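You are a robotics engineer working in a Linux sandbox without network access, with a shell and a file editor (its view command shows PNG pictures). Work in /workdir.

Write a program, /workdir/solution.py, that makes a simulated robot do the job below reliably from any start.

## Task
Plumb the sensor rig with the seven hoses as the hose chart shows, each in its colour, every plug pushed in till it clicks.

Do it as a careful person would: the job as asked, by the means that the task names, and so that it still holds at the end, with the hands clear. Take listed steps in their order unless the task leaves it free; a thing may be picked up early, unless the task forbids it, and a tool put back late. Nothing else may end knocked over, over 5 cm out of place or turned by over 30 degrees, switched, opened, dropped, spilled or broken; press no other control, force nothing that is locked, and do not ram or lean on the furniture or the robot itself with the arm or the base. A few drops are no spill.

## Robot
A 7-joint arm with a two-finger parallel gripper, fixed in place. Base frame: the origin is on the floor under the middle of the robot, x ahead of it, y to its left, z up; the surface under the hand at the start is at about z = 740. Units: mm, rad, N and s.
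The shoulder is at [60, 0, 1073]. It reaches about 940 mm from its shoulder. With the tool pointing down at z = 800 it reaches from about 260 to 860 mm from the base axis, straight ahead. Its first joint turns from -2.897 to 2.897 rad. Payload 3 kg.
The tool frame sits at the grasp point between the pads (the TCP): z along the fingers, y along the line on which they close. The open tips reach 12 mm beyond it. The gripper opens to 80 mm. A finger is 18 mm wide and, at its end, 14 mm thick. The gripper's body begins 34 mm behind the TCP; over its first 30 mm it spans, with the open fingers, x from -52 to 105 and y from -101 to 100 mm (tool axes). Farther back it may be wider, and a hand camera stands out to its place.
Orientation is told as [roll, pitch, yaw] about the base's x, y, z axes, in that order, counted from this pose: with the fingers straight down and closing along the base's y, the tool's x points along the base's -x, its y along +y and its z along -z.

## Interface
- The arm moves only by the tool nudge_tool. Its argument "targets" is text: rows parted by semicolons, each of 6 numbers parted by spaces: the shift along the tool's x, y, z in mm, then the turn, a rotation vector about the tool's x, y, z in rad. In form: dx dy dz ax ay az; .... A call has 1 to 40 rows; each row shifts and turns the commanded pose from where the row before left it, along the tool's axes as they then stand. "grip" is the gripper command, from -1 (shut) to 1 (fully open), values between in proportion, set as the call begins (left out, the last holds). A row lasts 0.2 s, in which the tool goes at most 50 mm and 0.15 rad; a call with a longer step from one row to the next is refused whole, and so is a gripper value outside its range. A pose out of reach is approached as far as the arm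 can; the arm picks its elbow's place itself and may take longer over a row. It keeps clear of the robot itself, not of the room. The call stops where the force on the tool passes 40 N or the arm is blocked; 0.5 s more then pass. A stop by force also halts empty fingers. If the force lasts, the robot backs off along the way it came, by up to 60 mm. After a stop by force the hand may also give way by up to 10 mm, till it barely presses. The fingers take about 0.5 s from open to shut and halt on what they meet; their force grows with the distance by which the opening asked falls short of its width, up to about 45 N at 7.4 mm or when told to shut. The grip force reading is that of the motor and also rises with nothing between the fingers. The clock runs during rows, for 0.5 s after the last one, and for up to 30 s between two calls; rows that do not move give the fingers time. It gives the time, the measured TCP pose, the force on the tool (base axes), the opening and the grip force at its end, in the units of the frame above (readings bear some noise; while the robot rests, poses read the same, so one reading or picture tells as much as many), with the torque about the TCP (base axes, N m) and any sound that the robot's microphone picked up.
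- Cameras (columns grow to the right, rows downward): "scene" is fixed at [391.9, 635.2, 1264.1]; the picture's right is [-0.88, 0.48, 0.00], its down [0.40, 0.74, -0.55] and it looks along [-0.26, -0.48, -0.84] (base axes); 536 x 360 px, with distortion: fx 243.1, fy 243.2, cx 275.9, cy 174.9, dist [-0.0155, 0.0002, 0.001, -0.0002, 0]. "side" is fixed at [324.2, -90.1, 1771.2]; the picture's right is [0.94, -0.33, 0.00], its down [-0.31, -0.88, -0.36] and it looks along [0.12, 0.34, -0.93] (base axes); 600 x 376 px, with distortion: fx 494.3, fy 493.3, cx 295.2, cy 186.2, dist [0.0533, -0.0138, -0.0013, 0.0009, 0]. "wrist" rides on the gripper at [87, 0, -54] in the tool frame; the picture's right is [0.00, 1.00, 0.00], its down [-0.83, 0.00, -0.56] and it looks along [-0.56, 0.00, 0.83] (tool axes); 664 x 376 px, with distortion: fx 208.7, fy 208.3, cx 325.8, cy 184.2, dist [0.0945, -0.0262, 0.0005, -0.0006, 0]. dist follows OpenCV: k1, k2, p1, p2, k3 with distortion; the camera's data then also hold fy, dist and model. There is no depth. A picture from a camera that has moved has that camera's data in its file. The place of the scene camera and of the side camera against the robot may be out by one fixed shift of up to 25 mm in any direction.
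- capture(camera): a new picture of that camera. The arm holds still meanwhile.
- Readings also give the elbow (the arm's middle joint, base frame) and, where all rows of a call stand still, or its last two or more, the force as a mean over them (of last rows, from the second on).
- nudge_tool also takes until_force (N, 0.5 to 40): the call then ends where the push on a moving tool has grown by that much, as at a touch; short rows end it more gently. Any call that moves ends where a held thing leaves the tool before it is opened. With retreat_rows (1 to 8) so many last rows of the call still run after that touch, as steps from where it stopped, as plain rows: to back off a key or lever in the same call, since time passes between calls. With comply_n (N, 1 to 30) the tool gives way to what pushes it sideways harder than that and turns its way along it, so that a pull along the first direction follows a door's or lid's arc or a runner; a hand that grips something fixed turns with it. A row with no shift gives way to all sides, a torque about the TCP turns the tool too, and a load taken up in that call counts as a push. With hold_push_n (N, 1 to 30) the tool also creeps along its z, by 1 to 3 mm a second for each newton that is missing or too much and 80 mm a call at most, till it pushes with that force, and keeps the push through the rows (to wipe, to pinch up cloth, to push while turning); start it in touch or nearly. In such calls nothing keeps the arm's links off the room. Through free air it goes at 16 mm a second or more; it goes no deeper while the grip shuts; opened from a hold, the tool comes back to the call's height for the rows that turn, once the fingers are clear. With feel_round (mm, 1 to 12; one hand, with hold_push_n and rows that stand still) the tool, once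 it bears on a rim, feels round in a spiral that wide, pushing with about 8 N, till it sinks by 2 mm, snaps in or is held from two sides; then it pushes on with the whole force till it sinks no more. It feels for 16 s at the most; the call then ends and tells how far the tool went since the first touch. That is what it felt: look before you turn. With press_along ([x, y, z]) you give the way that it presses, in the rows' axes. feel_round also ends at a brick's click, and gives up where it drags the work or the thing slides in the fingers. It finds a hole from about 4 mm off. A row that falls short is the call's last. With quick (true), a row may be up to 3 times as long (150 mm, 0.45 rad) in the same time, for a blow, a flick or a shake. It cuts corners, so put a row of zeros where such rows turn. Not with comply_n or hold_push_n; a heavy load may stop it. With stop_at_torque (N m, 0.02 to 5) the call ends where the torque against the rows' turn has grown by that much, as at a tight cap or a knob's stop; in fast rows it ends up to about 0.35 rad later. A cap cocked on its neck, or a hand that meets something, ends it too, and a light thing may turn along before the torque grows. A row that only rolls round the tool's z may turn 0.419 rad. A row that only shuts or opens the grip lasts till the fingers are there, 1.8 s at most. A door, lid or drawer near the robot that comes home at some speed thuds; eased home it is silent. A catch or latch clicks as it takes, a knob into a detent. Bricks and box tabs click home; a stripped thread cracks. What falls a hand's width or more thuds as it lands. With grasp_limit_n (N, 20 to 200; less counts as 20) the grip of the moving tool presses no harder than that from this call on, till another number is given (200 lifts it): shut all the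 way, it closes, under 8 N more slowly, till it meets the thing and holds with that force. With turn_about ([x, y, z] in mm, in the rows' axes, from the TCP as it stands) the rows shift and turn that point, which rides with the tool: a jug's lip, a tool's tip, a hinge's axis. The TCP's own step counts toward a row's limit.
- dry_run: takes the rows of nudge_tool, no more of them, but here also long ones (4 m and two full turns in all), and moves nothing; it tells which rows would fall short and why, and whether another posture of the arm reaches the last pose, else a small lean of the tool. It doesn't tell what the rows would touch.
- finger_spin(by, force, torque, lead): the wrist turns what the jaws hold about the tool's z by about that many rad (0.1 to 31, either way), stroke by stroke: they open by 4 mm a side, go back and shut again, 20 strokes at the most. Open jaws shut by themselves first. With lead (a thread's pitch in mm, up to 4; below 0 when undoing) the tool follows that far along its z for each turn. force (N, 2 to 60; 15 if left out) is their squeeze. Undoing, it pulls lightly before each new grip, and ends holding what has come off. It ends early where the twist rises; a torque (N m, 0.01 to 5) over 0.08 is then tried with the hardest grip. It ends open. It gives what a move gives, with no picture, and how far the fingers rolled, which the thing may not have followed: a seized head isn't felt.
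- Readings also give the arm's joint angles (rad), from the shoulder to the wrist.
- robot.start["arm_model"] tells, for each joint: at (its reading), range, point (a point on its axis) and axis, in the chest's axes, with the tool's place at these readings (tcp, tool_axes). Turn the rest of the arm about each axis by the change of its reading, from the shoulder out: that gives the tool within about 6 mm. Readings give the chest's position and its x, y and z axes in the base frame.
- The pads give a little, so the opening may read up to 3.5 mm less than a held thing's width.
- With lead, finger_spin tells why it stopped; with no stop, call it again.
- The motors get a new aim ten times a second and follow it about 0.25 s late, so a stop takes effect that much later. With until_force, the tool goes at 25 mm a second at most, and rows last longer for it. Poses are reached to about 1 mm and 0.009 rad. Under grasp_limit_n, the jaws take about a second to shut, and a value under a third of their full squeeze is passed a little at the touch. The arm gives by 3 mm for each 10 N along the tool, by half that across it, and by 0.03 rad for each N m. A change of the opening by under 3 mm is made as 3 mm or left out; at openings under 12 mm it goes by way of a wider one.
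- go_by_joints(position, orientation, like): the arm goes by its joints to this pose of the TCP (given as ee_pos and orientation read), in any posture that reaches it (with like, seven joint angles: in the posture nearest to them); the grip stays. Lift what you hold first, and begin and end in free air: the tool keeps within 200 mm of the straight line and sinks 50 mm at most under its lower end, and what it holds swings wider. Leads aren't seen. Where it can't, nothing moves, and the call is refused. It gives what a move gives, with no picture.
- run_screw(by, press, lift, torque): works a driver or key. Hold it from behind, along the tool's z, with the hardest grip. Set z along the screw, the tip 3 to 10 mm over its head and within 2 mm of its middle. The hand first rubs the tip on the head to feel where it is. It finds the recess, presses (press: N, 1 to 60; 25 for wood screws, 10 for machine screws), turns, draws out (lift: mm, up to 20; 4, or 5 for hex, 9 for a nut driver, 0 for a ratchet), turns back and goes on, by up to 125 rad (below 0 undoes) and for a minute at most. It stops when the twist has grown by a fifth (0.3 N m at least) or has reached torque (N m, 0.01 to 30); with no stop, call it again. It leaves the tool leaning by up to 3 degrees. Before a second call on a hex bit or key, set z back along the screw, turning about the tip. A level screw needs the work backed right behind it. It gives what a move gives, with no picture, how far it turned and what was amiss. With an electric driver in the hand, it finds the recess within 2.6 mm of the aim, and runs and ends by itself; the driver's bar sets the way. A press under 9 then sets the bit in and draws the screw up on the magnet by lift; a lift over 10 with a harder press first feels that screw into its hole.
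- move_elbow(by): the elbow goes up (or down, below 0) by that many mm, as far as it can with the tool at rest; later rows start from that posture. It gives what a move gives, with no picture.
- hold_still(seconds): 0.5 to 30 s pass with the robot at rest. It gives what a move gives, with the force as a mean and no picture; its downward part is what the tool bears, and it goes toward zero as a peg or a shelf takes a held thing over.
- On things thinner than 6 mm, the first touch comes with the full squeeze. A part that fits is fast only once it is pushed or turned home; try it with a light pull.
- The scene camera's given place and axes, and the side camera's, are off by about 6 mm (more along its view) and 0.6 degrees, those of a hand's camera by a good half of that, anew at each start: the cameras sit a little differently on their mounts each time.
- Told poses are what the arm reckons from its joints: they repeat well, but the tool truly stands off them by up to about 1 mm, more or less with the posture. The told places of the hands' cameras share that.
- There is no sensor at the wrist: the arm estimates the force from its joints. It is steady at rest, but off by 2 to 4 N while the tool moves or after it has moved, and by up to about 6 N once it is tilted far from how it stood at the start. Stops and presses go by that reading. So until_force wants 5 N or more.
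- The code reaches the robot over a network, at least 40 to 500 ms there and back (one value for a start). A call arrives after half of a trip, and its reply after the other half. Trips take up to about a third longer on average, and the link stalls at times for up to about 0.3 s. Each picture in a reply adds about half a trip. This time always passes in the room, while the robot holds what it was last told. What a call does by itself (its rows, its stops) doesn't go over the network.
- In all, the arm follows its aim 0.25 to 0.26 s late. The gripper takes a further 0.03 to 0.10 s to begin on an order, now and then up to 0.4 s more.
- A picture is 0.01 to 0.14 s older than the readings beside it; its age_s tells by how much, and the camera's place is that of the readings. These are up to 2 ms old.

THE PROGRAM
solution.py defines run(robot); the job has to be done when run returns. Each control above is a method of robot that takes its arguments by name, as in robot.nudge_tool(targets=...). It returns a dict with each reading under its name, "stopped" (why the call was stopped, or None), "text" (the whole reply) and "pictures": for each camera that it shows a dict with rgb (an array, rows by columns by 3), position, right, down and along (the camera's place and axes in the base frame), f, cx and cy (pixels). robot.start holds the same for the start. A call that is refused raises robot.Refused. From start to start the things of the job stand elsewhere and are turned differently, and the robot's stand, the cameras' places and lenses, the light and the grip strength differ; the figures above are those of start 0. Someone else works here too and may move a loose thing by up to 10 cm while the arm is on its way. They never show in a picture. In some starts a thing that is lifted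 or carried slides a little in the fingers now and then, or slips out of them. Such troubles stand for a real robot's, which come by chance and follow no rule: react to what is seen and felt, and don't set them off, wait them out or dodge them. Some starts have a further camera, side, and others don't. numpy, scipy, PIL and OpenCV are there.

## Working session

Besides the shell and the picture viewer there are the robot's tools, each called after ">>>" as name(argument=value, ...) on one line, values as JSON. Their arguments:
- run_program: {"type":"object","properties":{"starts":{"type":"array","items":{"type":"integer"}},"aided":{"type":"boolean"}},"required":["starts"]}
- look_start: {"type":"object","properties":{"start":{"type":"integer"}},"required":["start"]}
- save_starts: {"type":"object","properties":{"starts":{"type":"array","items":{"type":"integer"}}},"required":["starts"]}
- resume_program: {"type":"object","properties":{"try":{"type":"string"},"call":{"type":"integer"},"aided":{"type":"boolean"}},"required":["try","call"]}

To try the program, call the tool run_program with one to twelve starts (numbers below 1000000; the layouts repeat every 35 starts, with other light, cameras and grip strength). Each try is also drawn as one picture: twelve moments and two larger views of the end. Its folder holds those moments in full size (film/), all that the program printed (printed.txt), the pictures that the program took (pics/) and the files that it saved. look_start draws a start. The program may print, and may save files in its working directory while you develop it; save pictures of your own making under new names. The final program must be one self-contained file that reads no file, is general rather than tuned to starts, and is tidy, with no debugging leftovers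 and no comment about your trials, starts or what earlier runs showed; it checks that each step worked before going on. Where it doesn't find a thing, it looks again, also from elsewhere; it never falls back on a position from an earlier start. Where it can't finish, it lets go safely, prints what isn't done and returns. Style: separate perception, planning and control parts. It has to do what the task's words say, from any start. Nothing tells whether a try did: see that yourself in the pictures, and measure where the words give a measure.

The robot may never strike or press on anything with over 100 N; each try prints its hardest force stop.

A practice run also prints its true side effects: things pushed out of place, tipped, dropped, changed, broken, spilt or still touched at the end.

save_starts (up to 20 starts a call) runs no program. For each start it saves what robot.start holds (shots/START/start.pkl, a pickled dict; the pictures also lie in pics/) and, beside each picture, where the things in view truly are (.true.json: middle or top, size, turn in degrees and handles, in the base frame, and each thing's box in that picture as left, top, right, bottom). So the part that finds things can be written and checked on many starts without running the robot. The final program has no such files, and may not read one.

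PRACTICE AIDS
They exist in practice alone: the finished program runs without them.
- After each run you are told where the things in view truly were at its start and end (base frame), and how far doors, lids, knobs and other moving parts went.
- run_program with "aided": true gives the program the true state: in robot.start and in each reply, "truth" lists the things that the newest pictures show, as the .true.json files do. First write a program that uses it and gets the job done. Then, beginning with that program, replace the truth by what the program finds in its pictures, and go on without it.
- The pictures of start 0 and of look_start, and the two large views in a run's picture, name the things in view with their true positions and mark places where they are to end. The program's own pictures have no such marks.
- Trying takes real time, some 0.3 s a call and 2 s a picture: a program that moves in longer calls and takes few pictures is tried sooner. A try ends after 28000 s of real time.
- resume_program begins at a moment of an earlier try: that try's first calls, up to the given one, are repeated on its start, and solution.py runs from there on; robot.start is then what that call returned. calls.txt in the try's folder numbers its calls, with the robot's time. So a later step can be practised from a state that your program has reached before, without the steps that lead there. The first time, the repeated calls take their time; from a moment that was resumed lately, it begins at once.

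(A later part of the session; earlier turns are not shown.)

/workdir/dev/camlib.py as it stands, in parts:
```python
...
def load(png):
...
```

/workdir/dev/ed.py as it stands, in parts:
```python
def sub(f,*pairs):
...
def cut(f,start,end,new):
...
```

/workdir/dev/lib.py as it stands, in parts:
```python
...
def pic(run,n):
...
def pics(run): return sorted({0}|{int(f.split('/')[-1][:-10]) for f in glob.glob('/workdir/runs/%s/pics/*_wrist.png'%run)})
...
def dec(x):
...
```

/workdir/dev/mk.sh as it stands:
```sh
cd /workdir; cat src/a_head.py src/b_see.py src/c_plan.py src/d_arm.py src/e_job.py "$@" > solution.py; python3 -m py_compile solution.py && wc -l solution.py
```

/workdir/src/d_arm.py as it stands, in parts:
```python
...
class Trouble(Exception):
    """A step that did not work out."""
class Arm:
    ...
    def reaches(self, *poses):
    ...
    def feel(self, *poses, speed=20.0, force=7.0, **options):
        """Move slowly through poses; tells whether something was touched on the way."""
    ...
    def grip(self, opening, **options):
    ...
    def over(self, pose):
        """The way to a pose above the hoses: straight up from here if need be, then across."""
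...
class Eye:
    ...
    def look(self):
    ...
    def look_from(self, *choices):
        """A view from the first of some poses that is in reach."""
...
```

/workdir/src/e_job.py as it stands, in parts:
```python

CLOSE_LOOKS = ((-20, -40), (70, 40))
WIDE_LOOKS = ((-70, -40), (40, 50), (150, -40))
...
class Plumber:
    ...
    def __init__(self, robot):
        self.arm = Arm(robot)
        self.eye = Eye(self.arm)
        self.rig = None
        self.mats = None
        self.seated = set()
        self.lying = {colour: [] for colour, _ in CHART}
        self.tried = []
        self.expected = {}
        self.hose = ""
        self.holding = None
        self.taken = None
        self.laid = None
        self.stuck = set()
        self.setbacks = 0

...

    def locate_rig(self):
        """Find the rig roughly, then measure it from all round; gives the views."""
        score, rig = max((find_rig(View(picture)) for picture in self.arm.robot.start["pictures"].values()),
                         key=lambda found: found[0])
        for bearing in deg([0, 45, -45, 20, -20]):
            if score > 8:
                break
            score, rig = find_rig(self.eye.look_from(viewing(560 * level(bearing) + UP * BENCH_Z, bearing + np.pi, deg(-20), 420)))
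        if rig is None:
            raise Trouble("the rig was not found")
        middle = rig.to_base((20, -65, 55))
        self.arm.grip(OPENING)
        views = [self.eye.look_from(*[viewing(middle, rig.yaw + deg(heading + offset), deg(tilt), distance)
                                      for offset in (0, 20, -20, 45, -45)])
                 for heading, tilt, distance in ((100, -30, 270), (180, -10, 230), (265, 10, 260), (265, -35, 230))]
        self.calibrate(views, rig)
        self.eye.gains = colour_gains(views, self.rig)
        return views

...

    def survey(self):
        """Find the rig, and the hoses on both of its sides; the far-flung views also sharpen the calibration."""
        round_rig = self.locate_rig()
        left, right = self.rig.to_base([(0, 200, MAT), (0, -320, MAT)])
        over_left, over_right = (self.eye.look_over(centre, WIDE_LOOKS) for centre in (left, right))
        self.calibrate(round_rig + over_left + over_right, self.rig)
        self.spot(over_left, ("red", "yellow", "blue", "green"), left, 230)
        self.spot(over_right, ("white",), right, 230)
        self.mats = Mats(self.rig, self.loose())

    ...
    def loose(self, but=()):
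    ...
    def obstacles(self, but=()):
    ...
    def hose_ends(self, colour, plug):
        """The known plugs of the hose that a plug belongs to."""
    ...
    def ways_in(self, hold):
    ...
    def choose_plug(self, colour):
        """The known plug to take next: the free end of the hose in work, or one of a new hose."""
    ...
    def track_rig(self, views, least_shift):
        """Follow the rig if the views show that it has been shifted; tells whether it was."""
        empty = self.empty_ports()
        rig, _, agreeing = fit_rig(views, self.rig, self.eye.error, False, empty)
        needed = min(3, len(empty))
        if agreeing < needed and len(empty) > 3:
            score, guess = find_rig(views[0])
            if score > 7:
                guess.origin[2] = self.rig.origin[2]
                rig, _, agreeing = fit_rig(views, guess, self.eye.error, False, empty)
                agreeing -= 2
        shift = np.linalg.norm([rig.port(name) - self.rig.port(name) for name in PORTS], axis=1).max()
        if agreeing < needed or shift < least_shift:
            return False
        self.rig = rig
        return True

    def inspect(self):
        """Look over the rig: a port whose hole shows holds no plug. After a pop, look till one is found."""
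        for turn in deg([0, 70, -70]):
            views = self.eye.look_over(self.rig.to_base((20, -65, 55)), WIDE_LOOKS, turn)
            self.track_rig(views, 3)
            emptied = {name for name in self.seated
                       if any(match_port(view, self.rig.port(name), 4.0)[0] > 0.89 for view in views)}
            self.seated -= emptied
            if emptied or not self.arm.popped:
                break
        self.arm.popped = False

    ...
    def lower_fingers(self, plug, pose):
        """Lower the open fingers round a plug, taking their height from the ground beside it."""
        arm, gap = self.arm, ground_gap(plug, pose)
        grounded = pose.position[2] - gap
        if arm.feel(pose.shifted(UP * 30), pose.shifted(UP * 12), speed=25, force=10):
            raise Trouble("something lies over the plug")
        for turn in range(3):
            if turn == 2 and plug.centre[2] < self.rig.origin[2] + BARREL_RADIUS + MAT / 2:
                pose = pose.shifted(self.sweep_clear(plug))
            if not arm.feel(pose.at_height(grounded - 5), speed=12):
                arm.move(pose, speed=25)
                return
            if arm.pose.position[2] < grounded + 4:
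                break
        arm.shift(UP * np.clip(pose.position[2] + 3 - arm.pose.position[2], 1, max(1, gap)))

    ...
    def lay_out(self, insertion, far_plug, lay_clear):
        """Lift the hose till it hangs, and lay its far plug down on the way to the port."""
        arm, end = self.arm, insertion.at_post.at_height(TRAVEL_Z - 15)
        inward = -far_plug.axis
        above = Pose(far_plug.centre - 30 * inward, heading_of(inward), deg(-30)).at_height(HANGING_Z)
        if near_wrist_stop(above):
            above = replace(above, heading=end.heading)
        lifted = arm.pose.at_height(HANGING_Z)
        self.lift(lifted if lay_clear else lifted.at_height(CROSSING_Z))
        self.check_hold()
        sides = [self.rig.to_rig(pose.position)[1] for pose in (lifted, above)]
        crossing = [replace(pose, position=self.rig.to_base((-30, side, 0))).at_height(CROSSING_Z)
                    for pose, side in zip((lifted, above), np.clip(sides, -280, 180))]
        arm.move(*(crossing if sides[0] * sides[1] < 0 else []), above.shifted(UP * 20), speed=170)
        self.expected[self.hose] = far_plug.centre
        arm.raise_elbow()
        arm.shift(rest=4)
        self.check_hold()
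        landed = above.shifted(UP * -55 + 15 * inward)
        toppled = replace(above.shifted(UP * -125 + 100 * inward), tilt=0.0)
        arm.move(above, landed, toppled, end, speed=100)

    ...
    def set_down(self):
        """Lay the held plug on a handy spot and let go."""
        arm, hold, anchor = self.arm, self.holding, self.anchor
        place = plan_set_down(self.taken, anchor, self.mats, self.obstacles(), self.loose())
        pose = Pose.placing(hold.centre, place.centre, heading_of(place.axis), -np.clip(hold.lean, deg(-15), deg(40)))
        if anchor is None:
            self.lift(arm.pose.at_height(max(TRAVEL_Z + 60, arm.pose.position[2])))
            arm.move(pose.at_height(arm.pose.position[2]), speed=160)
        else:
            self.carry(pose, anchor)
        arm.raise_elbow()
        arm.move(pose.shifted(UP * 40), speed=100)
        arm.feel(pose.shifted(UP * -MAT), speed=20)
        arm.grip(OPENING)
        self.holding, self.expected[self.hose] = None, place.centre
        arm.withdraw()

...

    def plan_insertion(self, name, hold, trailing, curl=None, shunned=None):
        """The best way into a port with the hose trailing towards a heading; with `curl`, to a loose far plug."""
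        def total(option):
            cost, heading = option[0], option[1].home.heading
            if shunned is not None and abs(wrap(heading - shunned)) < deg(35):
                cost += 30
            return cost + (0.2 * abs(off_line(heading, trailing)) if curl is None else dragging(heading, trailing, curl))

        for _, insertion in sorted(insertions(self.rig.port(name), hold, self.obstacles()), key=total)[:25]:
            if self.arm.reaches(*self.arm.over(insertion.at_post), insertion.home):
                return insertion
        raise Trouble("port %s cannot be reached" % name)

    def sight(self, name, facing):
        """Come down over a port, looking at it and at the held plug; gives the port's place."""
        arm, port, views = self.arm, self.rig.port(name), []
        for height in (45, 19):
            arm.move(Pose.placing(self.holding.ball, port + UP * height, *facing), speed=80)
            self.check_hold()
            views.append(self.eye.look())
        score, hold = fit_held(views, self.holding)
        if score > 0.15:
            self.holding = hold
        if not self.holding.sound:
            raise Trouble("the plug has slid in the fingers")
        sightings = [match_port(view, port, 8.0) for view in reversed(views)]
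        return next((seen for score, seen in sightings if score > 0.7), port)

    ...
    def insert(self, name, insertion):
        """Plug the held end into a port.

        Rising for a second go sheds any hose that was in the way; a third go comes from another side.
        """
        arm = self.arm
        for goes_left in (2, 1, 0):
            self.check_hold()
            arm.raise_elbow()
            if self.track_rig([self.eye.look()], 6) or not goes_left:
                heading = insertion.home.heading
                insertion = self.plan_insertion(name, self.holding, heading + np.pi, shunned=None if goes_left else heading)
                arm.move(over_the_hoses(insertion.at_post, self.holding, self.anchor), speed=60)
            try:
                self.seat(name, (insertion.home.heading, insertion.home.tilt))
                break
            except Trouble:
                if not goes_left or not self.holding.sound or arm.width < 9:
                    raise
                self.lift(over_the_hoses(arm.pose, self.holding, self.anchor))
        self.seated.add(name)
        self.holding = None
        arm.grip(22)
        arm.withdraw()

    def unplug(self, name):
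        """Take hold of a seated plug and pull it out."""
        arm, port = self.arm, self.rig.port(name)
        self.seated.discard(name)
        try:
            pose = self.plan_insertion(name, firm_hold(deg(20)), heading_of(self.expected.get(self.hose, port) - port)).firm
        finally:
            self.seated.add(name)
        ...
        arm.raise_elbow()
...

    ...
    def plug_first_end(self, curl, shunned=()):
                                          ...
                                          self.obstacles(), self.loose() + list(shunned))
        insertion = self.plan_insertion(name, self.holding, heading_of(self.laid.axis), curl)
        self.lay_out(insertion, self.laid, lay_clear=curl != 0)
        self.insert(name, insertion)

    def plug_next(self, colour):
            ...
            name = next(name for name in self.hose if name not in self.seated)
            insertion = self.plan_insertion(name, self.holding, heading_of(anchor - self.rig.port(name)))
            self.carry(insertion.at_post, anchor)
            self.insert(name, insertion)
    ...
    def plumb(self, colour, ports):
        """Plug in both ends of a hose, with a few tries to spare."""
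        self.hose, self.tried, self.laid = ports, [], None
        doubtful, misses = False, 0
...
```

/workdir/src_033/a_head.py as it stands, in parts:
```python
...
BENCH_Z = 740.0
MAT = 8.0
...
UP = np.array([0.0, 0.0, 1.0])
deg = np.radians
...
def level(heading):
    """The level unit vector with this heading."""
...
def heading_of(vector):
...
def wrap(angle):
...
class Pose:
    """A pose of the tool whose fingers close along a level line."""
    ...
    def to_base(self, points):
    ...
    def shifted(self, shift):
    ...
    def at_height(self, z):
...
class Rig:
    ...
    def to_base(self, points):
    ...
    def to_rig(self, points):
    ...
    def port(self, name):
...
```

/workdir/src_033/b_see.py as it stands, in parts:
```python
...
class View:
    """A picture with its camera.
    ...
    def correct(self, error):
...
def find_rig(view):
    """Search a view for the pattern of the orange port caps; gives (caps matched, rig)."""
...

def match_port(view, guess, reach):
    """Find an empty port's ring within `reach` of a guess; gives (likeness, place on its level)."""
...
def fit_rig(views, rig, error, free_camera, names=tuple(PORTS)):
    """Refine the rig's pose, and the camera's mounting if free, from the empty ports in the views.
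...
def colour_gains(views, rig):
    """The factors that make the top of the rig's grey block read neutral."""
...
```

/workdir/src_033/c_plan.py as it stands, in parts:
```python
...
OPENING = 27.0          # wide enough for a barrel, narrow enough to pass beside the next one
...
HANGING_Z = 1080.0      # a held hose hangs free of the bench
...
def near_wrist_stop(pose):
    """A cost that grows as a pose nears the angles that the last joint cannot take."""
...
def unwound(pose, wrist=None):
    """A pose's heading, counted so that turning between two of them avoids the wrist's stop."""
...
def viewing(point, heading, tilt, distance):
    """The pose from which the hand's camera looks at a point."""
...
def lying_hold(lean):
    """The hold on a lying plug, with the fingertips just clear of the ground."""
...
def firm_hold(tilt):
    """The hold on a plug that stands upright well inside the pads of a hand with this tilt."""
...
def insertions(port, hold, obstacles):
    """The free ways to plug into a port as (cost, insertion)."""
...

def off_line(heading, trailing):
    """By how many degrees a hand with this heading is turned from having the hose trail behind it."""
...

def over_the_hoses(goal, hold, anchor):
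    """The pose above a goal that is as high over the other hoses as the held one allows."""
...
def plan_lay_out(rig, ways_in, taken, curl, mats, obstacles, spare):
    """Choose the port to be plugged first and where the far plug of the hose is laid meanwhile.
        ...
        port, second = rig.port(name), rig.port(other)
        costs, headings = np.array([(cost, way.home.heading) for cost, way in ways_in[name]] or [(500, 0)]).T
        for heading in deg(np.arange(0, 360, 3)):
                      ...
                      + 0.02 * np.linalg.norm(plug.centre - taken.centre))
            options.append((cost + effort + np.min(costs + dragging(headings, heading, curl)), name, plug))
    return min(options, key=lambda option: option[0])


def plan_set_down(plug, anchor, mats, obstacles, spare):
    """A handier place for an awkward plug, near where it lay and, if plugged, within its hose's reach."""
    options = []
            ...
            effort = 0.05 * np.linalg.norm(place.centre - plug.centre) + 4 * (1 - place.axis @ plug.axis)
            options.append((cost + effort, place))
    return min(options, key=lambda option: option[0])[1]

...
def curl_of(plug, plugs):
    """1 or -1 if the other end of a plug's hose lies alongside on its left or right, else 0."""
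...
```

```bash
cd /workdir; cat > /tmp/e35.py <<'E'
exec(open('/workdir/dev/ed.py').read())
cut('c_plan.py','def off_line(','def over_the_hoses','''def off_line(pose, trailing):
    """A cost for how far a hand is turned from having its hose trail behind it towards a heading."""
    return 0.2 * abs(np.degrees(wrap(pose.heading - trailing - np.pi)))


def landing(far_plug):
    """The pose from which the far plug of a hanging hose is lowered to the bench."""
    inward = -far_plug.axis
    return Pose(far_plug.centre - 30 * inward, heading_of(inward), deg(-30)).at_height(HANGING_Z)


def dragging(turn, curl):
    """A cost for how much a turn of the hand drags at the far plug that it has just laid down.

    A hose keeps the curl that it was supplied with; a turn against the curl does little harm.
    """
    turn = np.degrees(turn)
    with_curl = np.maximum(0, turn * curl - 15) if curl else 0.6 * np.maximum(0, abs(turn) - 30)
    return 0.1 * abs(turn) + with_curl + 0.7 * np.maximum(0, abs(turn) - 80)


''')
sub('c_plan.py',
'np.array([(cost, way.home.heading) for cost, way in ways_in[name]] or [(500, 0)]).T',
'np.array([(cost, unwound(way.home)) for cost, way in ways_in[name]] or [(500, 0)]).T',
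'''            options.append((cost + effort + np.min(costs + dragging(headings, heading, curl)), name, plug))
''','''            plugging_in = np.min(costs + dragging(headings - unwound(landing(plug)), curl))
            options.append((cost + effort + plugging_in, name, plug))
''',
'''def plan_set_down(plug, anchor, mats, obstacles, spare):
    """A handier place for an awkward plug, near where it lay and, if plugged, within its hose's reach."""''',
'''def plan_set_down(plug, anchor, mats, obstacles, spare, shunned):
    """A handier place for an awkward plug, near where it lay and, if plugged, within its hose's reach.

    Places where it would not stay before are shunned.
    """''',
'''            options.append((cost + effort, place))
''','''            repeats = sum(np.linalg.norm(place.centre - other.centre) < 40 for other in shunned)
            options.append((cost + effort + 40 * repeats, place))
''')
cut('e_job.py','    def locate_rig(self):','    def survey(self):','''    def look_round(self, rig, turn):
        """Views of the rig from three of its sides."""
        middle = rig.to_base(RIG_MIDDLE)
        return [self.eye.look_from(*[viewing(middle, rig.yaw + deg(heading + turn + offset), deg(tilt), distance)
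                                     for offset in (0, 20, -20, 45, -45)])
                for heading, tilt, distance in ROUND_LOOKS]

    def calibrate(self, views, guesses):
        """Measure the rig's pose and the camera's mounting together; tells whether enough ports agreed."""
        rig, error, agreeing = max((fit_rig(views, guess, np.zeros(6), free_camera=True) for guess in guesses),
                                   key=lambda fit: fit[2])
        if agreeing >= 20:
            self.rig, self.eye.error = rig, error
        for view in views:
            view.correct(self.eye.error)
        return agreeing >= 20

    def locate_rig(self):
        """Find the rig roughly, then measure it from all round; gives the views."""
        guesses = rig_guesses([View(picture) for picture in self.arm.robot.start["pictures"].values()])
        self.arm.grip(OPENING)
        for turn in (0, 30, -30, 15, -15, 45, -45, 0):
            if guesses:
                views = self.look_round(guesses[0], turn if self.setbacks else 0)
            else:
                bench = 560 * level(deg(turn)) + UP * BENCH_Z
                views = [self.eye.look_from(viewing(bench, deg(turn + 180), deg(-20), 420))]
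            guesses = rig_guesses(views)
            if len(views) > 1 and guesses and self.calibrate(views, guesses):
                self.eye.gains = colour_gains(views, self.rig)
                return views
        raise Trouble("the rig was not made out")

''')
sub('e_job.py','turn if self.setbacks else 0','turn / 2',
'self.calibrate(round_rig + over_left + over_right, self.rig)','self.calibrate(round_rig + over_left + over_right, [self.rig])',
'CLOSE_LOOKS = (','''RIG_MIDDLE = (20, -65, 55)
ROUND_LOOKS = ((100, -30, 270), (180, -10, 230), (265, 10, 260), (265, -35, 230))   # heading, tilt, distance
CLOSE_LOOKS = (''',
'self.rig.to_base((20, -65, 55)), WIDE_LOOKS','self.rig.to_base(RIG_MIDDLE), WIDE_LOOKS',
'''        self.laid = None
''','''        self.laid = None
        self.set_downs = []
''',
'self.hose, self.tried, self.laid = ports, [], None','self.hose, self.tried, self.laid, self.set_downs = ports, [], None, []',
'''        place = plan_set_down(self.taken, anchor, self.mats, self.obstacles(), self.loose())
''','''        place = plan_set_down(self.taken, anchor, self.mats, self.obstacles(), self.loose(), self.set_downs)
        self.set_downs.append(place)
''',
'''        arm.feel(pose.shifted(UP * -MAT), speed=20)
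''','''        if not arm.feel(pose.shifted(UP * 8), speed=20):
            arm.feel(pose.shifted(UP * -MAT), speed=8)
''',
'if not arm.feel(pose.at_height(grounded - 5), speed=12):','if not arm.feel(pose.at_height(grounded - 5), speed=9):',
'''        above = Pose(far_plug.centre - 30 * inward, heading_of(inward), deg(-30)).at_height(HANGING_Z)
        if near_wrist_stop(above):
''','''        above = landing(far_plug)
        if near_wrist_stop(above) or abs(unwound(end) - unwound(above)) > np.pi:
''',
'''            if self.track_rig([self.eye.look()], 6) or not goes_left:
                heading = insertion.home.heading
                insertion = self.plan_insertion(name, self.holding, heading + np.pi, shunned=None if goes_left else heading)
''','''            if self.track_rig([self.eye.look()], 6) or not goes_left:
                insertion = self.replan_insertion(name, insertion, other_side=not goes_left)
''',
'''        self.seated.discard(name)
        try:
            pose = self.plan_insertion(name, firm_hold(deg(20)), heading_of(self.expected.get(self.hose, port) - port)).firm
''','''        trailing = heading_of(self.expected.get(self.hose, port) - port)
        self.seated.discard(name)
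        try:
            pose = self.plan_insertion(name, firm_hold(deg(20)), lambda home: off_line(home, trailing)).firm
''',
'''        insertion = self.plan_insertion(name, self.holding, heading_of(self.laid.axis), curl)
''','''        landed = unwound(landing(self.laid))
        insertion = self.plan_insertion(name, self.holding, lambda home: dragging(unwound(home) - landed, curl))
''',
'''            insertion = self.plan_insertion(name, self.holding, heading_of(anchor - self.rig.port(name)))
''','''            trailing = heading_of(anchor - self.rig.port(name))
            insertion = self.plan_insertion(name, self.holding, lambda home: off_line(home, trailing))
''')
cut('e_job.py','    def plan_insertion(','    def sight(','''    def plan_insertion(self, name, hold, cost_to_hose):
        """The best way into a port, counting what its last pose does to the rest of the hose."""
        options = insertions(self.rig.port(name), hold, self.obstacles())
        for _, insertion in sorted(options, key=lambda option: option[0] + cost_to_hose(option[1].home))[:25]:
            if self.arm.reaches(*self.arm.over(insertion.at_post), insertion.home):
                return insertion
        raise Trouble("port %s cannot be reached" % name)

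    def replan_insertion(self, name, earlier, other_side):
        """A way into a port that turns the hand little from an earlier way, or just enough to differ from it."""
        def cost(home):
            turn = abs(np.degrees(unwound(home) - unwound(earlier.home)))
            return 0.2 * turn + 30 * (other_side and turn < 35)

        return self.plan_insertion(name, self.holding, cost)

''')
sub('b_see.py','''def match_port(''','''def rig_guesses(views):
    """The rough poses of the rig in those views that show most of its caps, the clearest first."""
    found = sorted(map(find_rig, views), key=lambda result: -result[0])
    return [rig for score, rig in found if score > 7]


def match_port(''')
sub('e_job.py','''            score, guess = find_rig(views[0])
            if score > 7:
                guess.origin[2] = self.rig.origin[2]
''','''            for guess in rig_guesses(views[:1]):
                guess.origin[2] = self.rig.origin[2]
''')
E
python3 /tmp/e35.py; sh dev/mk.sh src/x_log.py; cat /tmp/c4.py; ls shots | wc -l
```

```text
1882 solution.py
exec(open('/workdir/dev/lib.py').read())
run='034_start49'; P=pics(run); print(P, sorted(f.split('/')[-1] for f in glob.glob('runs/%s/pics/*.png'%run)))
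T=[]
for cam in ('scene','side','wrist'):
    f='runs/%s/pics/000_%s'%(run,cam)
    try: p=json.load(open(f+'.json'))
    except: continue
    p['rgb']=bgr(cv2.imread(f+'.png')); s,r=find_rig(View(p)); print(cam,s,r.origin,np.degrees(r.yaw))
V=[View(pic(run,n)) for n in P[1:5]]
for v in V:
    s,r=find_rig(v); print(s,r.origin,np.degrees(r.yaw)); T.append(cv2.resize(bgr(v.rgb),None,fx=.7,fy=.7))
cv2.imwrite('view/a.png',np.vstack([np.hstack(T[:2]),np.hstack(T[2:])]))
47
```

```bash
cd /workdir; ls shots | tr '\n' ' '; cat > /tmp/r1.py <<'E'
exec(open('/workdir/dev/lib.py').read())
import os
for d in sorted(glob.glob('shots/*'),key=lambda s:int(s.split('/')[-1])):
    S=pickle.load(open(d+'/start.pkl','rb')); F={k:find_rig(View(p)) for k,p in S['pictures'].items()}
    b=max(F.values(),key=lambda f:f[0])[1]
    print(d[6:],' '.join('%s %.1f(%d,%d)'%(k[:2],s,np.linalg.norm(r.origin-b.origin) if r else -1,np.degrees(wrap(r.yaw-b.yaw)) if r else 0) for k,(s,r) in F.items()),end=' | ')
E
time python3 /tmp/r1.py
```

```text
0 1 10 11 12 13 14 15 16 17 18 19 2 20 21 22 23 24 25 26 27 28 29 3 30 31 32 33 34 35 36 37 38 39 4 40 41 5 6 63 65 66 69 7 8 88 9 0 sc 13.4(30,0) wr 10.8(16,-2) si 13.9(0,0) | 1 sc 13.4(18,0) wr 14.0(0,0) si 13.8(17,0) | 2 sc 13.4(23,0) wr 10.8(3,0) si 13.9(0,0) | 3 sc 12.5(28,2) wr 13.9(0,0) si 11.1(15,2) | 4 sc 12.6(21,0) wr 13.7(0,0) si 11.3(3,0) | 5 sc 13.8(10,0) wr 11.0(6,0) si 13.8(0,0) | 6 sc 10.9(27,0) wr 12.8(19,0) si 13.7(0,0) | 7 sc 13.6(0,0) wr 8.6(18,0) si 13.9(0,0) | 8 sc 9.8(48,2) wr 13.9(0,0) si 13.4(4,0) | 9 sc 11.2(12,-2) wr 13.7(0,0) si 11.8(19,-2) | 10 sc 12.5(36,0) wr 13.5(0,0) si 13.3(20,0) | 11 sc 13.3(28,0) wr 13.7(0,0) si 9.1(18,-2) | 12 sc 13.3(18,0) wr 6.3(0,0) si 13.7(0,0) | 13 sc 13.3(26,0) wr 13.8(0,0) si 13.5(6,0) | 14 sc 12.5(21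,0) wr 13.8(9,0) si 13.9(0,0) | 15 sc 12.8(40,0) wr 13.8(0,0) si 13.2(3,0) | 16 sc 13.5(19,0) wr 13.9(0,0) si 13.7(6,0) | 17 sc 12.1(15,-2) wr 12.8(8,-2) si 13.6(0,0) | 18 sc 13.0(15,0) wr 13.9(0,0) si 13.9(19,-2) | 19 sc 11.6(21,0) wr 12.9(22,0) si 13.9(0,0) | 20 sc 13.6(19,0) wr 13.9(0,0) si 12.3(6,0) | 21 sc 13.6(25,2) wr 13.8(0,0) si 13.0(6,2) | 22 sc 11.7(54,0) wr 13.9(0,0) si 12.3(9,0) | 23 sc 13.1(26,0) wr 13.9(0,0) si 11.0(6,0) | 24 sc 13.6(25,0) wr 10.0(10,0) si 13.9(0,0) | 25 sc 13.1(16,0) wr 13.9(0,0) si 9.8(9,0) | 26 sc 13.1(13,0) wr 7.8(9,1) si 13.9(0,0) | 27 sc 12.8(9,0) wr 11.9(10,0) si 13.9(0,0) | 28 sc 12.1(24,0) wr 13.9(0,0) si 10.3(10,0) | 29 sc 13.8(0,0) wr 12.7(21,-2) si 12.0(18,-2) | 30 sc 13.0(34,0) wr 13.6(6,0) si 13.9(0,0) | 31 sc 13.0(0,0) wr 12.7(15,0) si 11.7(6,0) | 32 sc 13.6(15,0) wr 13.9(0,0) si 12.4(10,0) | 33 sc 13.8(6,0) wr 13.7(6,0) si 13.9(0,0) | 34 sc 13.1(48,0) wr 11.9(9,0) si 13.9(0,0) | 35 sc 12.0(12,0) wr 13.9(0,0) si 12.9(18,0) | 36 sc 13.1(0,0) wr 12.9(10,0) si 10.6(15,0) | 37 sc 13.1(16,0) wr 13.8(0,0) si 12.8(8,0) | 38 sc 13.0(6,0) wr 12.8(9,-2) si 13.8(0,0) | 39 sc 13.7(29,0) wr 13.9(9,0) si 13.9(0,0) | 40 sc 13.4(3,2) wr 13.9(0,0) si 13.7(10,0) | 41 sc 12.6(37,0) wr 13.2(0,0) si 11.9(6,0) | 63 sc 12.9(34,0) wr 13.9(0,0) si 13.7(13,0) | 65 sc 13.1(10,0) wr 13.9(8,0) si 13.9(0,0) | 66 sc 12.7(15,2) wr 13.9(0,0) si 13.9(4,2) | 69 sc 12.0(32,0) wr 13.8(0,0) si 13.8(9,0) | 88 sc 13.1(21,-2) wr 13.9(0,0) si 13.6(3,0) | 
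real	0m30.100s
user	0m28.479s
sys	0m2.032s
```

```bash
cd /workdir; cat > /tmp/r2.py <<'E'
exec(open('/workdir/dev/lib.py').read())
class A: pass
for d in sorted(glob.glob('runs/034_*')+glob.glob('runs/032_*')):
    run=d[5:]; V=[View(pic(run,n)) for n in pics(run)[1:5]]; t=time.process_time()
    F=[find_rig(v) for v in V]; G=[r for s,r in sorted(F,key=lambda f:-f[0]) if s>7]
    fits=[fit_rig(V,g,np.zeros(6),True) for g in G]
    print(run,np.array([f[0] for f in F]),[f[2] for f in fits],np.ptp([f[0].origin for f in fits],axis=0),'%.1f s'%(time.process_time()-t))
E
python3 /tmp/r2.py
```

```text
032_start35 [11.9 13.9 13.9 11.8] [47, 47, 47, 47] [0. 0. 0.] 2.6 s
032_start36 [10.3 13.7 13.8 11.1] [49, 49, 49, 49] [0. 0. 0.] 2.5 s
032_start37 [12.3 13.9 13.9 11.7] [47, 47, 47, 47] [0. 0. 0.] 2.6 s
032_start38 [10.3 13.4 13.6 10.9] [49, 49, 49, 49] [0. 0. 0.] 2.5 s
032_start39 [12.5 13.9 14.  12.6] [49, 49, 49, 49] [0. 0. 0.] 2.6 s
032_start40 [11.  13.7 13.8 11.7] [46, 46, 46, 46] [0. 0. 0.] 2.6 s
032_start41 [10.8 13.5 13.7 11.7] [47, 47, 47, 47] [0. 0. 0.] 2.6 s
032_start63 [11.1 13.5 13.8 10.8] [46, 46, 46, 46] [0. 0. 0.] 2.6 s
032_start65 [11.  13.9 14.  11.9] [46, 46, 46, 46] [0. 0. 0.] 2.6 s
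032_start66 [10.9 13.9 13.9 11.8] [49, 49, 49, 49] [0. 0. 0.] 2.6 s
032_start69 [10.2 12.8 13.1 10.9] [43, 43, 43, 43] [0. 0. 0.] 2.6 s
032_start88 [11.8 13.3 13.9 11.8] [42, 42, 42, 42] [0. 0. 0.] 2.6 s
034_start104 [11.6 13.9 13.9 12. ] [48, 48, 48, 48] [0. 0. 0.] 2.6 s
034_start123 [10.7 13.8 13.8 11.6] [48, 48, 48, 48] [0. 0. 0.] 2.6 s
034_start42 [11.5 13.7 13.8 12.6] [50, 50, 50, 50] [0. 0. 0.] 2.6 s
034_start44 [12.4 13.9 13.9 11.8] [50, 50, 50, 50] [0. 0. 0.] 2.6 s
034_start45 [11.8 13.9 13.9 12.7] [48, 48, 48, 48] [0. 0. 0.] 2.7 s
034_start47 [12.3 13.9 14.  11.9] [50, 50, 50, 50] [0. 0. 0.] 2.7 s
034_start48 [11.  13.9 13.9 12.6] [45, 45, 45, 45] [0. 0. 0.] 2.7 s
034_start49 [11.8 13.9 13.8 12.7] [49, 49, 49, 49] [0. 0. 0.] 2.8 s
034_start50 [11.3 13.6 14.  11.9] [44, 44, 44, 44] [0. 0. 0.] 2.7 s
034_start51 [11.6 13.5 13.7 12. ] [45, 45, 45, 45] [0. 0. 0.] 2.8 s
034_start52 [11.  12.2 12.6 11.4] [47, 47, 47, 47] [0. 0. 0.] 2.7 s
034_start54 [11.6 12.5 13.7 11.7] [47, 47, 47, 47] [0. 0. 0.] 2.8 s
```

```bash
cd /workdir; cat > dev/t_plan.py <<'E'
exec(open('/workdir/dev/lib.py').read())
def F(r,x): return '(%d %d h%d)'%(*r.to_rig(x.centre)[:2],np.degrees(heading_of(x.axis)-r.yaw)%360)
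R={}
class A:
    def reaches(s,*a): return True
    def over(s,p): return [p]
for run in sys.argv[1:]:
    seen=set(); out=[]
    for f in sorted(glob.glob('/workdir/runs/%s/state_*_plug_next.pkl'%run)):
        s=dec(pickle.load(open(f,'rb'))); st=s['st']; colour=s['args'][0]
        if st['hose'] in seen: continue
        seen.add(st['hose']); p=object.__new__(Plumber); p.__dict__.update(st); p.arm=A(); r=p.rig; t=time.time()
        k=p.choose_plug(colour); t=time.time()-t
        if k is None: continue
        ends=p.hose_ends(colour,k); curl=curl_of(k,ends); hold=lying_hold(deg(45))
        c,name,pl=plan_lay_out(r,p.ways_in(hold),k,curl,p.mats,p.obstacles(ends),p.loose(ends))
        u=unwound(landing(pl)); i=p.plan_insertion(name,hold,lambda h:dragging(unwound(h)-u,curl)).home
        out.append('x%d%s>%s%s i%d/%d e%d c%d'%(r.to_rig(k.centre)[0],'RoL'[int(curl)+1],name,F(r,pl),np.degrees(i.heading-r.yaw)%360,np.degrees(i.tilt),np.degrees(unwound(i)-u)*curl,c))
    print(run,'  '.join(out))
E
time python3 dev/t_plan.py 034_start42 030_start28 030_start31 026_start14 034_start45
```

```text
034_start42 x112R>G(144 -353 h279) i138/20 e-39 c99  x24R>H(-46 -341 h225) i68/14 e-23 c45  x72R>A(7 -338 h264) i128/20 e-44 c106  x-70R>C(-61 -336 h261) i118/20 e-37 c91  x-36L>1(-80 227 h120) i298/20 e-1 c48  x106L>3(-80 252 h102) i278/20 e-4 c53  x114R>P(-4 235 h120) i8/20 e-68 c62
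030_start28 x119R>G(158 -350 h283) i139/20 e-36 c97  x30R>H(-17 -365 h235) i69/10 e-14 c47  x61R>A(-45 -326 h250) i129/20 e-58 c63  x-82R>C(-47 -338 h265) i119/20 e-34 c78  x-48L>1(-110 205 h130) i319/20 e9 c48  x99L>3(-81 252 h102) i278/20 e-4 c53  x119R>P(127 265 h84) i248/25 e15 c80
030_start31 x-40R>G(-24 -312 h233) i136/20 e-83 c116  x49R>H(-15 -366 h236) i136/20 e-80 c42  x0R>A(141 -307 h301) i134/20 e-12 c112  x-180L>C(-3 -337 h277) i114/14 e17 c185  x-108L>B(186 -328 h316) i144/20 e8 c74  x32L>3(32 248 h73) i264/20 e11 c52  x-225o>P(61 261 h102) i233/20 e0 c80
026_start14 x122R>G(161 -349 h284) i136/20 e-31 c107  x-58R>H(-14 -367 h236) i136/20 e-80 c42  x12R>A(13 -338 h266) i126/20 e-39 c67  x-156L>C(1 -337 h278) i116/20 e18 c93  x-89L>1(-121 195 h134) i326/20 e12 c49  x44L>3(28 249 h74) i266/20 e12 c51  x160L>P(0 238 h119) i226/20 e-72 c64
034_start45 x98R>G(123 -355 h274) i138/20 e-44 c102  x7R>H(111 -404 h271) i138/20 e-47 c50  x89R>A(66 -335 h280) i128/20 e-27 c69  x-90L>C(41 -327 h289) i118/20 e8 c134  x-19L>1(-81 226 h121) i278/20 e-22 c50  x123L>3(-81 252 h103) i278/20 e-4 c53  x-43L>P(4 240 h118) i228/20 e-69 c63
real	2m31.052s
user	2m31.075s
sys	0m0.052s
```

>>> save_starts(starts=[900001,812345,700777,654321,523456,400040,333333,250001,100003,50021,9001,1234])

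```text
shots/900001: start.pkl, pics/000_scene.true.json, pics/000_wrist.true.json, pics/000_side.true.json
shots/812345: start.pkl, pics/000_scene.true.json, pics/000_wrist.true.json, pics/000_side.true.json
shots/700777: start.pkl, pics/000_scene.true.json, pics/000_wrist.true.json, pics/000_side.true.json
shots/654321: start.pkl, pics/000_scene.true.json, pics/000_wrist.true.json, pics/000_side.true.json
shots/523456: start.pkl, pics/000_scene.true.json, pics/000_wrist.true.json, pics/000_side.true.json
shots/400040: start.pkl, pics/000_scene.true.json, pics/000_wrist.true.json, pics/000_side.true.json
shots/333333: start.pkl, pics/000_scene.true.json, pics/000_wrist.true.json, pics/000_side.true.json
shots/250001: start.pkl, pics/000_scene.true.json, pics/000_wrist.true.json, pics/000_side.true.json
shots/100003: start.pkl, pics/000_scene.true.json, pics/000_wrist.true.json, pics/000_side.true.json
shots/50021: start.pkl, pics/000_scene.true.json, pics/000_wrist.true.json, pics/000_side.true.json
shots/9001: start.pkl, pics/000_scene.true.json, pics/000_wrist.true.json, pics/000_side.true.json
shots/1234: start.pkl, pics/000_scene.true.json, pics/000_wrist.true.json, pics/000_side.true.json
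```

```bash
cd /workdir; cat runs/02[4-9]*/log.txt runs/03[0-4]*/log.txt | grep -o "TROUBLE [a-z' ]*" | sort | uniq -c | sort -rn; grep -h "rig moved" runs/02[4-9]*/log.txt runs/03[0-4]*/log.txt | head -20; grep -ho "sight slide [-0-9.]*" runs/02[4-9]*/log.txt runs/03[0-4]*/log.txt | awk '{print int($3+100.5)-100}' | sort -n | uniq -c | tr '\n' ';'; echo; awk 'length>120{print FILENAME": "FNR": "length}' src/[a-e]_*.py
cat > /tmp/un.py <<'E'
import ast,re,collections
s=''.join(open('/workdir/src/%s.py'%f).read() for f in ('a_head','b_see','c_plan','d_arm','e_job'))
w=collections.Counter(re.findall(r'[A-Za-z_]\w*',s)); t=ast.parse(s)
for n in ast.walk(t):
    if isinstance(n,(ast.FunctionDef,ast.ClassDef)) and w[n.name]<2: print('unused',n.name)
    if isinstance(n,ast.Name) and isinstance(n.ctx,ast.Store) and w[n.id]<2: print('unused var',n.id)
    if isinstance(n,ast.alias) and w[n.asname or n.name]<2: print('unused import',n.name)
    if isinstance(n,ast.FunctionDef):
        loads={x.id for x in ast.walk(n) if isinstance(x,ast.Name) and isinstance(x.ctx,ast.Load)}
        for v in {x.id for x in ast.walk(n) if isinstance(x,ast.Name) and isinstance(x.ctx,ast.Store)}|{a.arg for a in n.args.args}:
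            if v not in loads and v not in('_','self'): print('unused local',n.name,v)
E
python3 /tmp/un.py
```

```text
     88 TROUBLE the plug cannot be reached 
     60 TROUBLE the grasp missed the barrel 
     34 TROUBLE the plug is no longer where it was 
     32 TROUBLE something lies over the plug 
     19 TROUBLE the port's hole was not found 
     18 TROUBLE the plug did not click home 
     18 TROUBLE the hose is snagged 
     16 TROUBLE there is no room beside the port 
     13 TROUBLE stopped in row 
     11 TROUBLE the plug in port 
      9 TROUBLE no loose green plug was found 
      8 TROUBLE no loose red plug was found 
      8 TROUBLE a pose was out of reach 
      6 TROUBLE no place to look from is in reach 
      5 TROUBLE the plug has slid in the fingers 
      1 TROUBLE no loose white plug was found 
 104.5 rig moved [ 0.  -3.9  0. ] 0.13
 439.7 rig moved [-0.1  3.9  0. ] -0.10
1409.4 rig moved [-120.7  100.6    0. ] -44.12
1392.4 rig moved [-142.8   95.9   -0. ] -25.27
1142.0 rig moved [ 21.2 -28.1  -0. ] 0.54
 445.4 rig moved [ -7.  -13.3   0. ] -8.40
 549.1 rig moved [ 2.2 -1.2  0. ] 0.46
1943.8 rig moved [-2.8 -0.9 -0. ] 0.87
1720.3 rig moved [-1.7 -1.1 -0. ] -0.88
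  95.7 rig moved [ 1.  -6.7  0. ] 0.34
 189.4 rig moved [-0.9  5.8  0. ] -0.65
 519.2 rig moved [ 0.1 -5.9  0. ] 0.76
1063.7 rig moved [-0.1  5.5  0. ] -0.95
1592.1 rig moved [ 4.  5. -0.] 0.53
2120.8 rig moved [-3. -4. -0.] 0.00
2307.3 rig moved [ 2.2 -2.7 -0. ] 0.00
      2 -6;      2 -5;      3 -4;     36 -3;    144 -2;    227 -1;    207 0;     66 1;     16 2;      4 3;      1 5;      1 7;
src/a_head.py: 43: 124
src/b_see.py: 339: 125
src/b_see.py: 364: 129
src/c_plan.py: 165: 122
src/c_plan.py: 205: 121
src/d_arm.py: 140: 127
src/d_arm.py: 155: 135
src/e_job.py: 90: 127
src/e_job.py: 114: 129
src/e_job.py: 303: 124
unused run
```

```bash
cd /workdir; grep "rig moved" runs/02[4-9]*/log.txt runs/03[0-4]*/log.txt | cut -c1-100; for r in $(grep -l "rig moved \[-1[24]" runs/02[4-9]*/log.txt); do echo $r; grep -B14 "rig moved \[-1[24]" $r | grep -v "   pic" | cut -c1-170; done; cat runs/03[2-4]*/log.txt | grep "TROUBLE" | cut -c1-120 | head -40
```

```text
runs/025_start2/log.txt: 104.5 rig moved [ 0.  -3.9  0. ] 0.13
runs/025_start2/log.txt: 439.7 rig moved [-0.1  3.9  0. ] -0.10
runs/026_start11/log.txt:1409.4 rig moved [-120.7  100.6    0. ] -44.12
runs/026_start20/log.txt:1392.4 rig moved [-142.8   95.9   -0. ] -25.27
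runs/030_start28/log.txt:1142.0 rig moved [ 21.2 -28.1  -0. ] 0.54
runs/030_start31/log.txt: 445.4 rig moved [ -7.  -13.3   0. ] -8.40
runs/030_start31/log.txt: 549.1 rig moved [ 2.2 -1.2  0. ] 0.46
runs/030_start31/log.txt:1943.8 rig moved [-2.8 -0.9 -0. ] 0.87
runs/030_start34/log.txt:1720.3 rig moved [-1.7 -1.1 -0. ] -0.88
runs/032_start88/log.txt:  95.7 rig moved [ 1.  -6.7  0. ] 0.34
runs/032_start88/log.txt: 189.4 rig moved [-0.9  5.8  0. ] -0.65
runs/032_start88/log.txt: 519.2 rig moved [ 0.1 -5.9  0. ] 0.76
runs/032_start88/log.txt:1063.7 rig moved [-0.1  5.5  0. ] -0.95
runs/032_start88/log.txt:1592.1 rig moved [ 4.  5. -0.] 0.53
runs/032_start88/log.txt:2120.8 rig moved [-3. -4. -0.] 0.00
runs/032_start88/log.txt:2307.3 rig moved [ 2.2 -2.7 -0. ] 0.00
runs/026_start11/log.txt
1358.0    elbow q [-0.2  0.5  0.7  1.9 -0.2  1.2 -2.5] skew 0.62 > q [-0.   0.4  0.5  1.9 -0.1  1.2 -2.6] skew 0.48 
1367.2      #838 Pose([40 32 90] h319 t20) F [0.4, 0.3, -0.8] 11.8 pop 
1367.2 unplug  -> None
1367.2 >> lay_out [Ins(Pose([  26 -183   71] h78 t15)) Plug([ -90 -361   14] h237 r0)] call 839 q [ 0.   0.6  0.5  1.9 -0.1  1.  -2.6] skew 0.44
1377.0    caught Pose([ 39  28 271] h319 t20) F [ 3.5 -2.8 -6.2]
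1378.7    caught Pose([ 39  25 282] h319 t20) F [ 4.5 -2.6 -5.6]
1378.7 lay_out TROUBLE the hose is snagged Pose([ 39  25 282] h319 t20)
1378.7 plan_set_down  -> Plug([-63 214  14] h273 r0)
1384.4    elbow q [-0.2 -0.3  1.2  2.4 -0.4  1.1 -1.1] skew 1.30 > q [-0.1 -0.2  1.1  2.4 -0.5  1.1 -1. ] skew 1.20 
1397.6 set_down  -> None
1401.5 unfold  -> None
1409.4 rig moved [-120.7  100.6    0. ] -44.12
runs/026_start20/log.txt
1337.5    elbow q [-0.1  0.2  0.6  2.2  0.2  0.9 -2.3] skew 0.53 > q [-0.1  0.2  0.6  2.2  0.2  0.9 -2.3] skew 0.53 
1345.9      #820 Pose([34 28 90] h278 t20) F [0.1, 0.5, -0.2] 11.9 pop 
1345.9 unplug  -> None
1345.9 >> lay_out [Ins(Pose([  26 -183   71] h78 t15)) Plug([-130 -328   14] h224 r0)] call 821 q [-0.   0.4  0.5  2.2  0.1  0.7 -2.2] skew 0.49
1355.0    caught Pose([ 33  23 257] h278 t20) F [ 3.8 -2.9 -4.7]
1356.7    caught Pose([ 31  21 266] h278 t20) F [ 4.4 -5.8 -7.2]
1356.7 lay_out TROUBLE the hose is snagged Pose([ 31  21 266] h278 t20)
1356.7 plan_set_down  -> Plug([  4 236  14] h278 r0)
1360.7      #825 Pose([  6 242 268] h278 t-40) F [0.2, -1.3, -0.2] 0.0 thud stopped in row 8: the held thing left the tool; the commanded pose is now the measured one
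1360.7 set_down TROUBLE stopped in row 8: the held thing left the tool; the commanded pose is now the measured one Pose([  6 242 268] h278 t-40)
1384.0 unfold  -> None
1392.4 rig moved [-142.8   95.9   -0. ] -25.27
 603.4 pick TROUBLE the grasp missed the barrel Pose([  80 -361   34] h291 t-46)
 603.4 plug_next TROUBLE the grasp missed the barrel Pose([  80 -361   34] h291 t-46)
 186.9 pick TROUBLE the grasp missed the barrel Pose([ 122 -369   27] h268 t-45)
 186.9 plug_next TROUBLE the grasp missed the barrel Pose([ 122 -369   27] h268 t-45)
 613.0 pick TROUBLE something lies over the plug Pose([  54 -353   47] h288 t-46)
 613.0 plug_next TROUBLE something lies over the plug Pose([  54 -353   47] h288 t-46)
 456.0 seat TROUBLE there is no room beside the port Pose([  22 -151   95] h83 t20)
 571.7 pick TROUBLE the grasp missed the barrel Pose([  62 -348   35] h290 t-46)
 571.7 plug_next TROUBLE the grasp missed the barrel Pose([  62 -348   35] h290 t-46)
 365.6 pick TROUBLE the grasp missed the barrel Pose([ 183 -385   28] h280 t-45)
 365.6 plug_next TROUBLE the grasp missed the barrel Pose([ 183 -385   28] h280 t-45)
 592.8 pick TROUBLE something lies over the plug Pose([  95 -358   58] h295 t-45)
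 592.8 plug_next TROUBLE something lies over the plug Pose([  95 -358   58] h295 t-45)
 477.7 pick TROUBLE something lies over the plug Pose([  90 -352   49] h297 t-45)
 477.7 plug_next TROUBLE something lies over the plug Pose([  90 -352   49] h297 t-45)
 807.5 seat TROUBLE there is no room beside the port Pose([  35 -144   96] h256 t20)
 830.1 seat TROUBLE there is no room beside the port Pose([  36 -145   94] h256 t20)
 830.1 insert TROUBLE there is no room beside the port Pose([  36 -145   94] h256 t20)
 830.1 plug_next TROUBLE there is no room beside the port Pose([  36 -145   94] h256 t20)
 111.7 seat TROUBLE the port's hole was not found Pose([ 103 -133  103] h142 t20)
 133.9 seat TROUBLE the port's hole was not found Pose([ 102 -132  106] h142 t20)
 133.9 insert TROUBLE the port's hole was not found Pose([ 102 -132  106] h142 t20)
 133.9 plug_next TROUBLE the port's hole was not found Pose([ 102 -132  106] h142 t20)
 450.7 pick TROUBLE the plug cannot be reached Pose([  -5 -288  202] h123 t-12)
 450.7 plug_next TROUBLE the plug cannot be reached Pose([  -5 -288  202] h123 t-12)
 470.2 pick TROUBLE the plug cannot be reached Pose([  -6 -290  202] h122 t-12)
 470.2 plug_next TROUBLE the plug cannot be reached Pose([  -6 -290  202] h122 t-12)
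 487.8 pick TROUBLE the plug cannot be reached Pose([  -5 -289  205] h123 t-12)
 487.8 plug_next TROUBLE the plug cannot be reached Pose([  -5 -289  205] h123 t-12)
 731.2 seat TROUBLE there is no room beside the port Pose([  25 -150   95] h82 t20)
 170.0 pick TROUBLE the grasp missed the barrel Pose([  90 -367   37] h260 t-63)
 170.0 plug_next TROUBLE the grasp missed the barrel Pose([  90 -367   37] h260 t-63)
 217.3 pick TROUBLE the grasp missed the barrel Pose([ 135 -353   28] h283 t-57)
 217.3 plug_next TROUBLE the grasp missed the barrel Pose([ 135 -353   28] h283 t-57)
 265.6 pick TROUBLE the grasp missed the barrel Pose([ 137 -353   27] h276 t-57)
 265.6 plug_next TROUBLE the grasp missed the barrel Pose([ 137 -353   27] h276 t-57)
 381.5 pick TROUBLE something lies over the plug Pose([ 117 -345   32] h285 t-59)
 381.5 plug_next TROUBLE something lies over the plug Pose([ 117 -345   32] h285 t-59)
 418.1 pick TROUBLE something lies over the plug Pose([ 118 -344   35] h287 t-61)
 418.1 plug_next TROUBLE something lies over the plug Pose([ 118 -344   35] h287 t-61)
```

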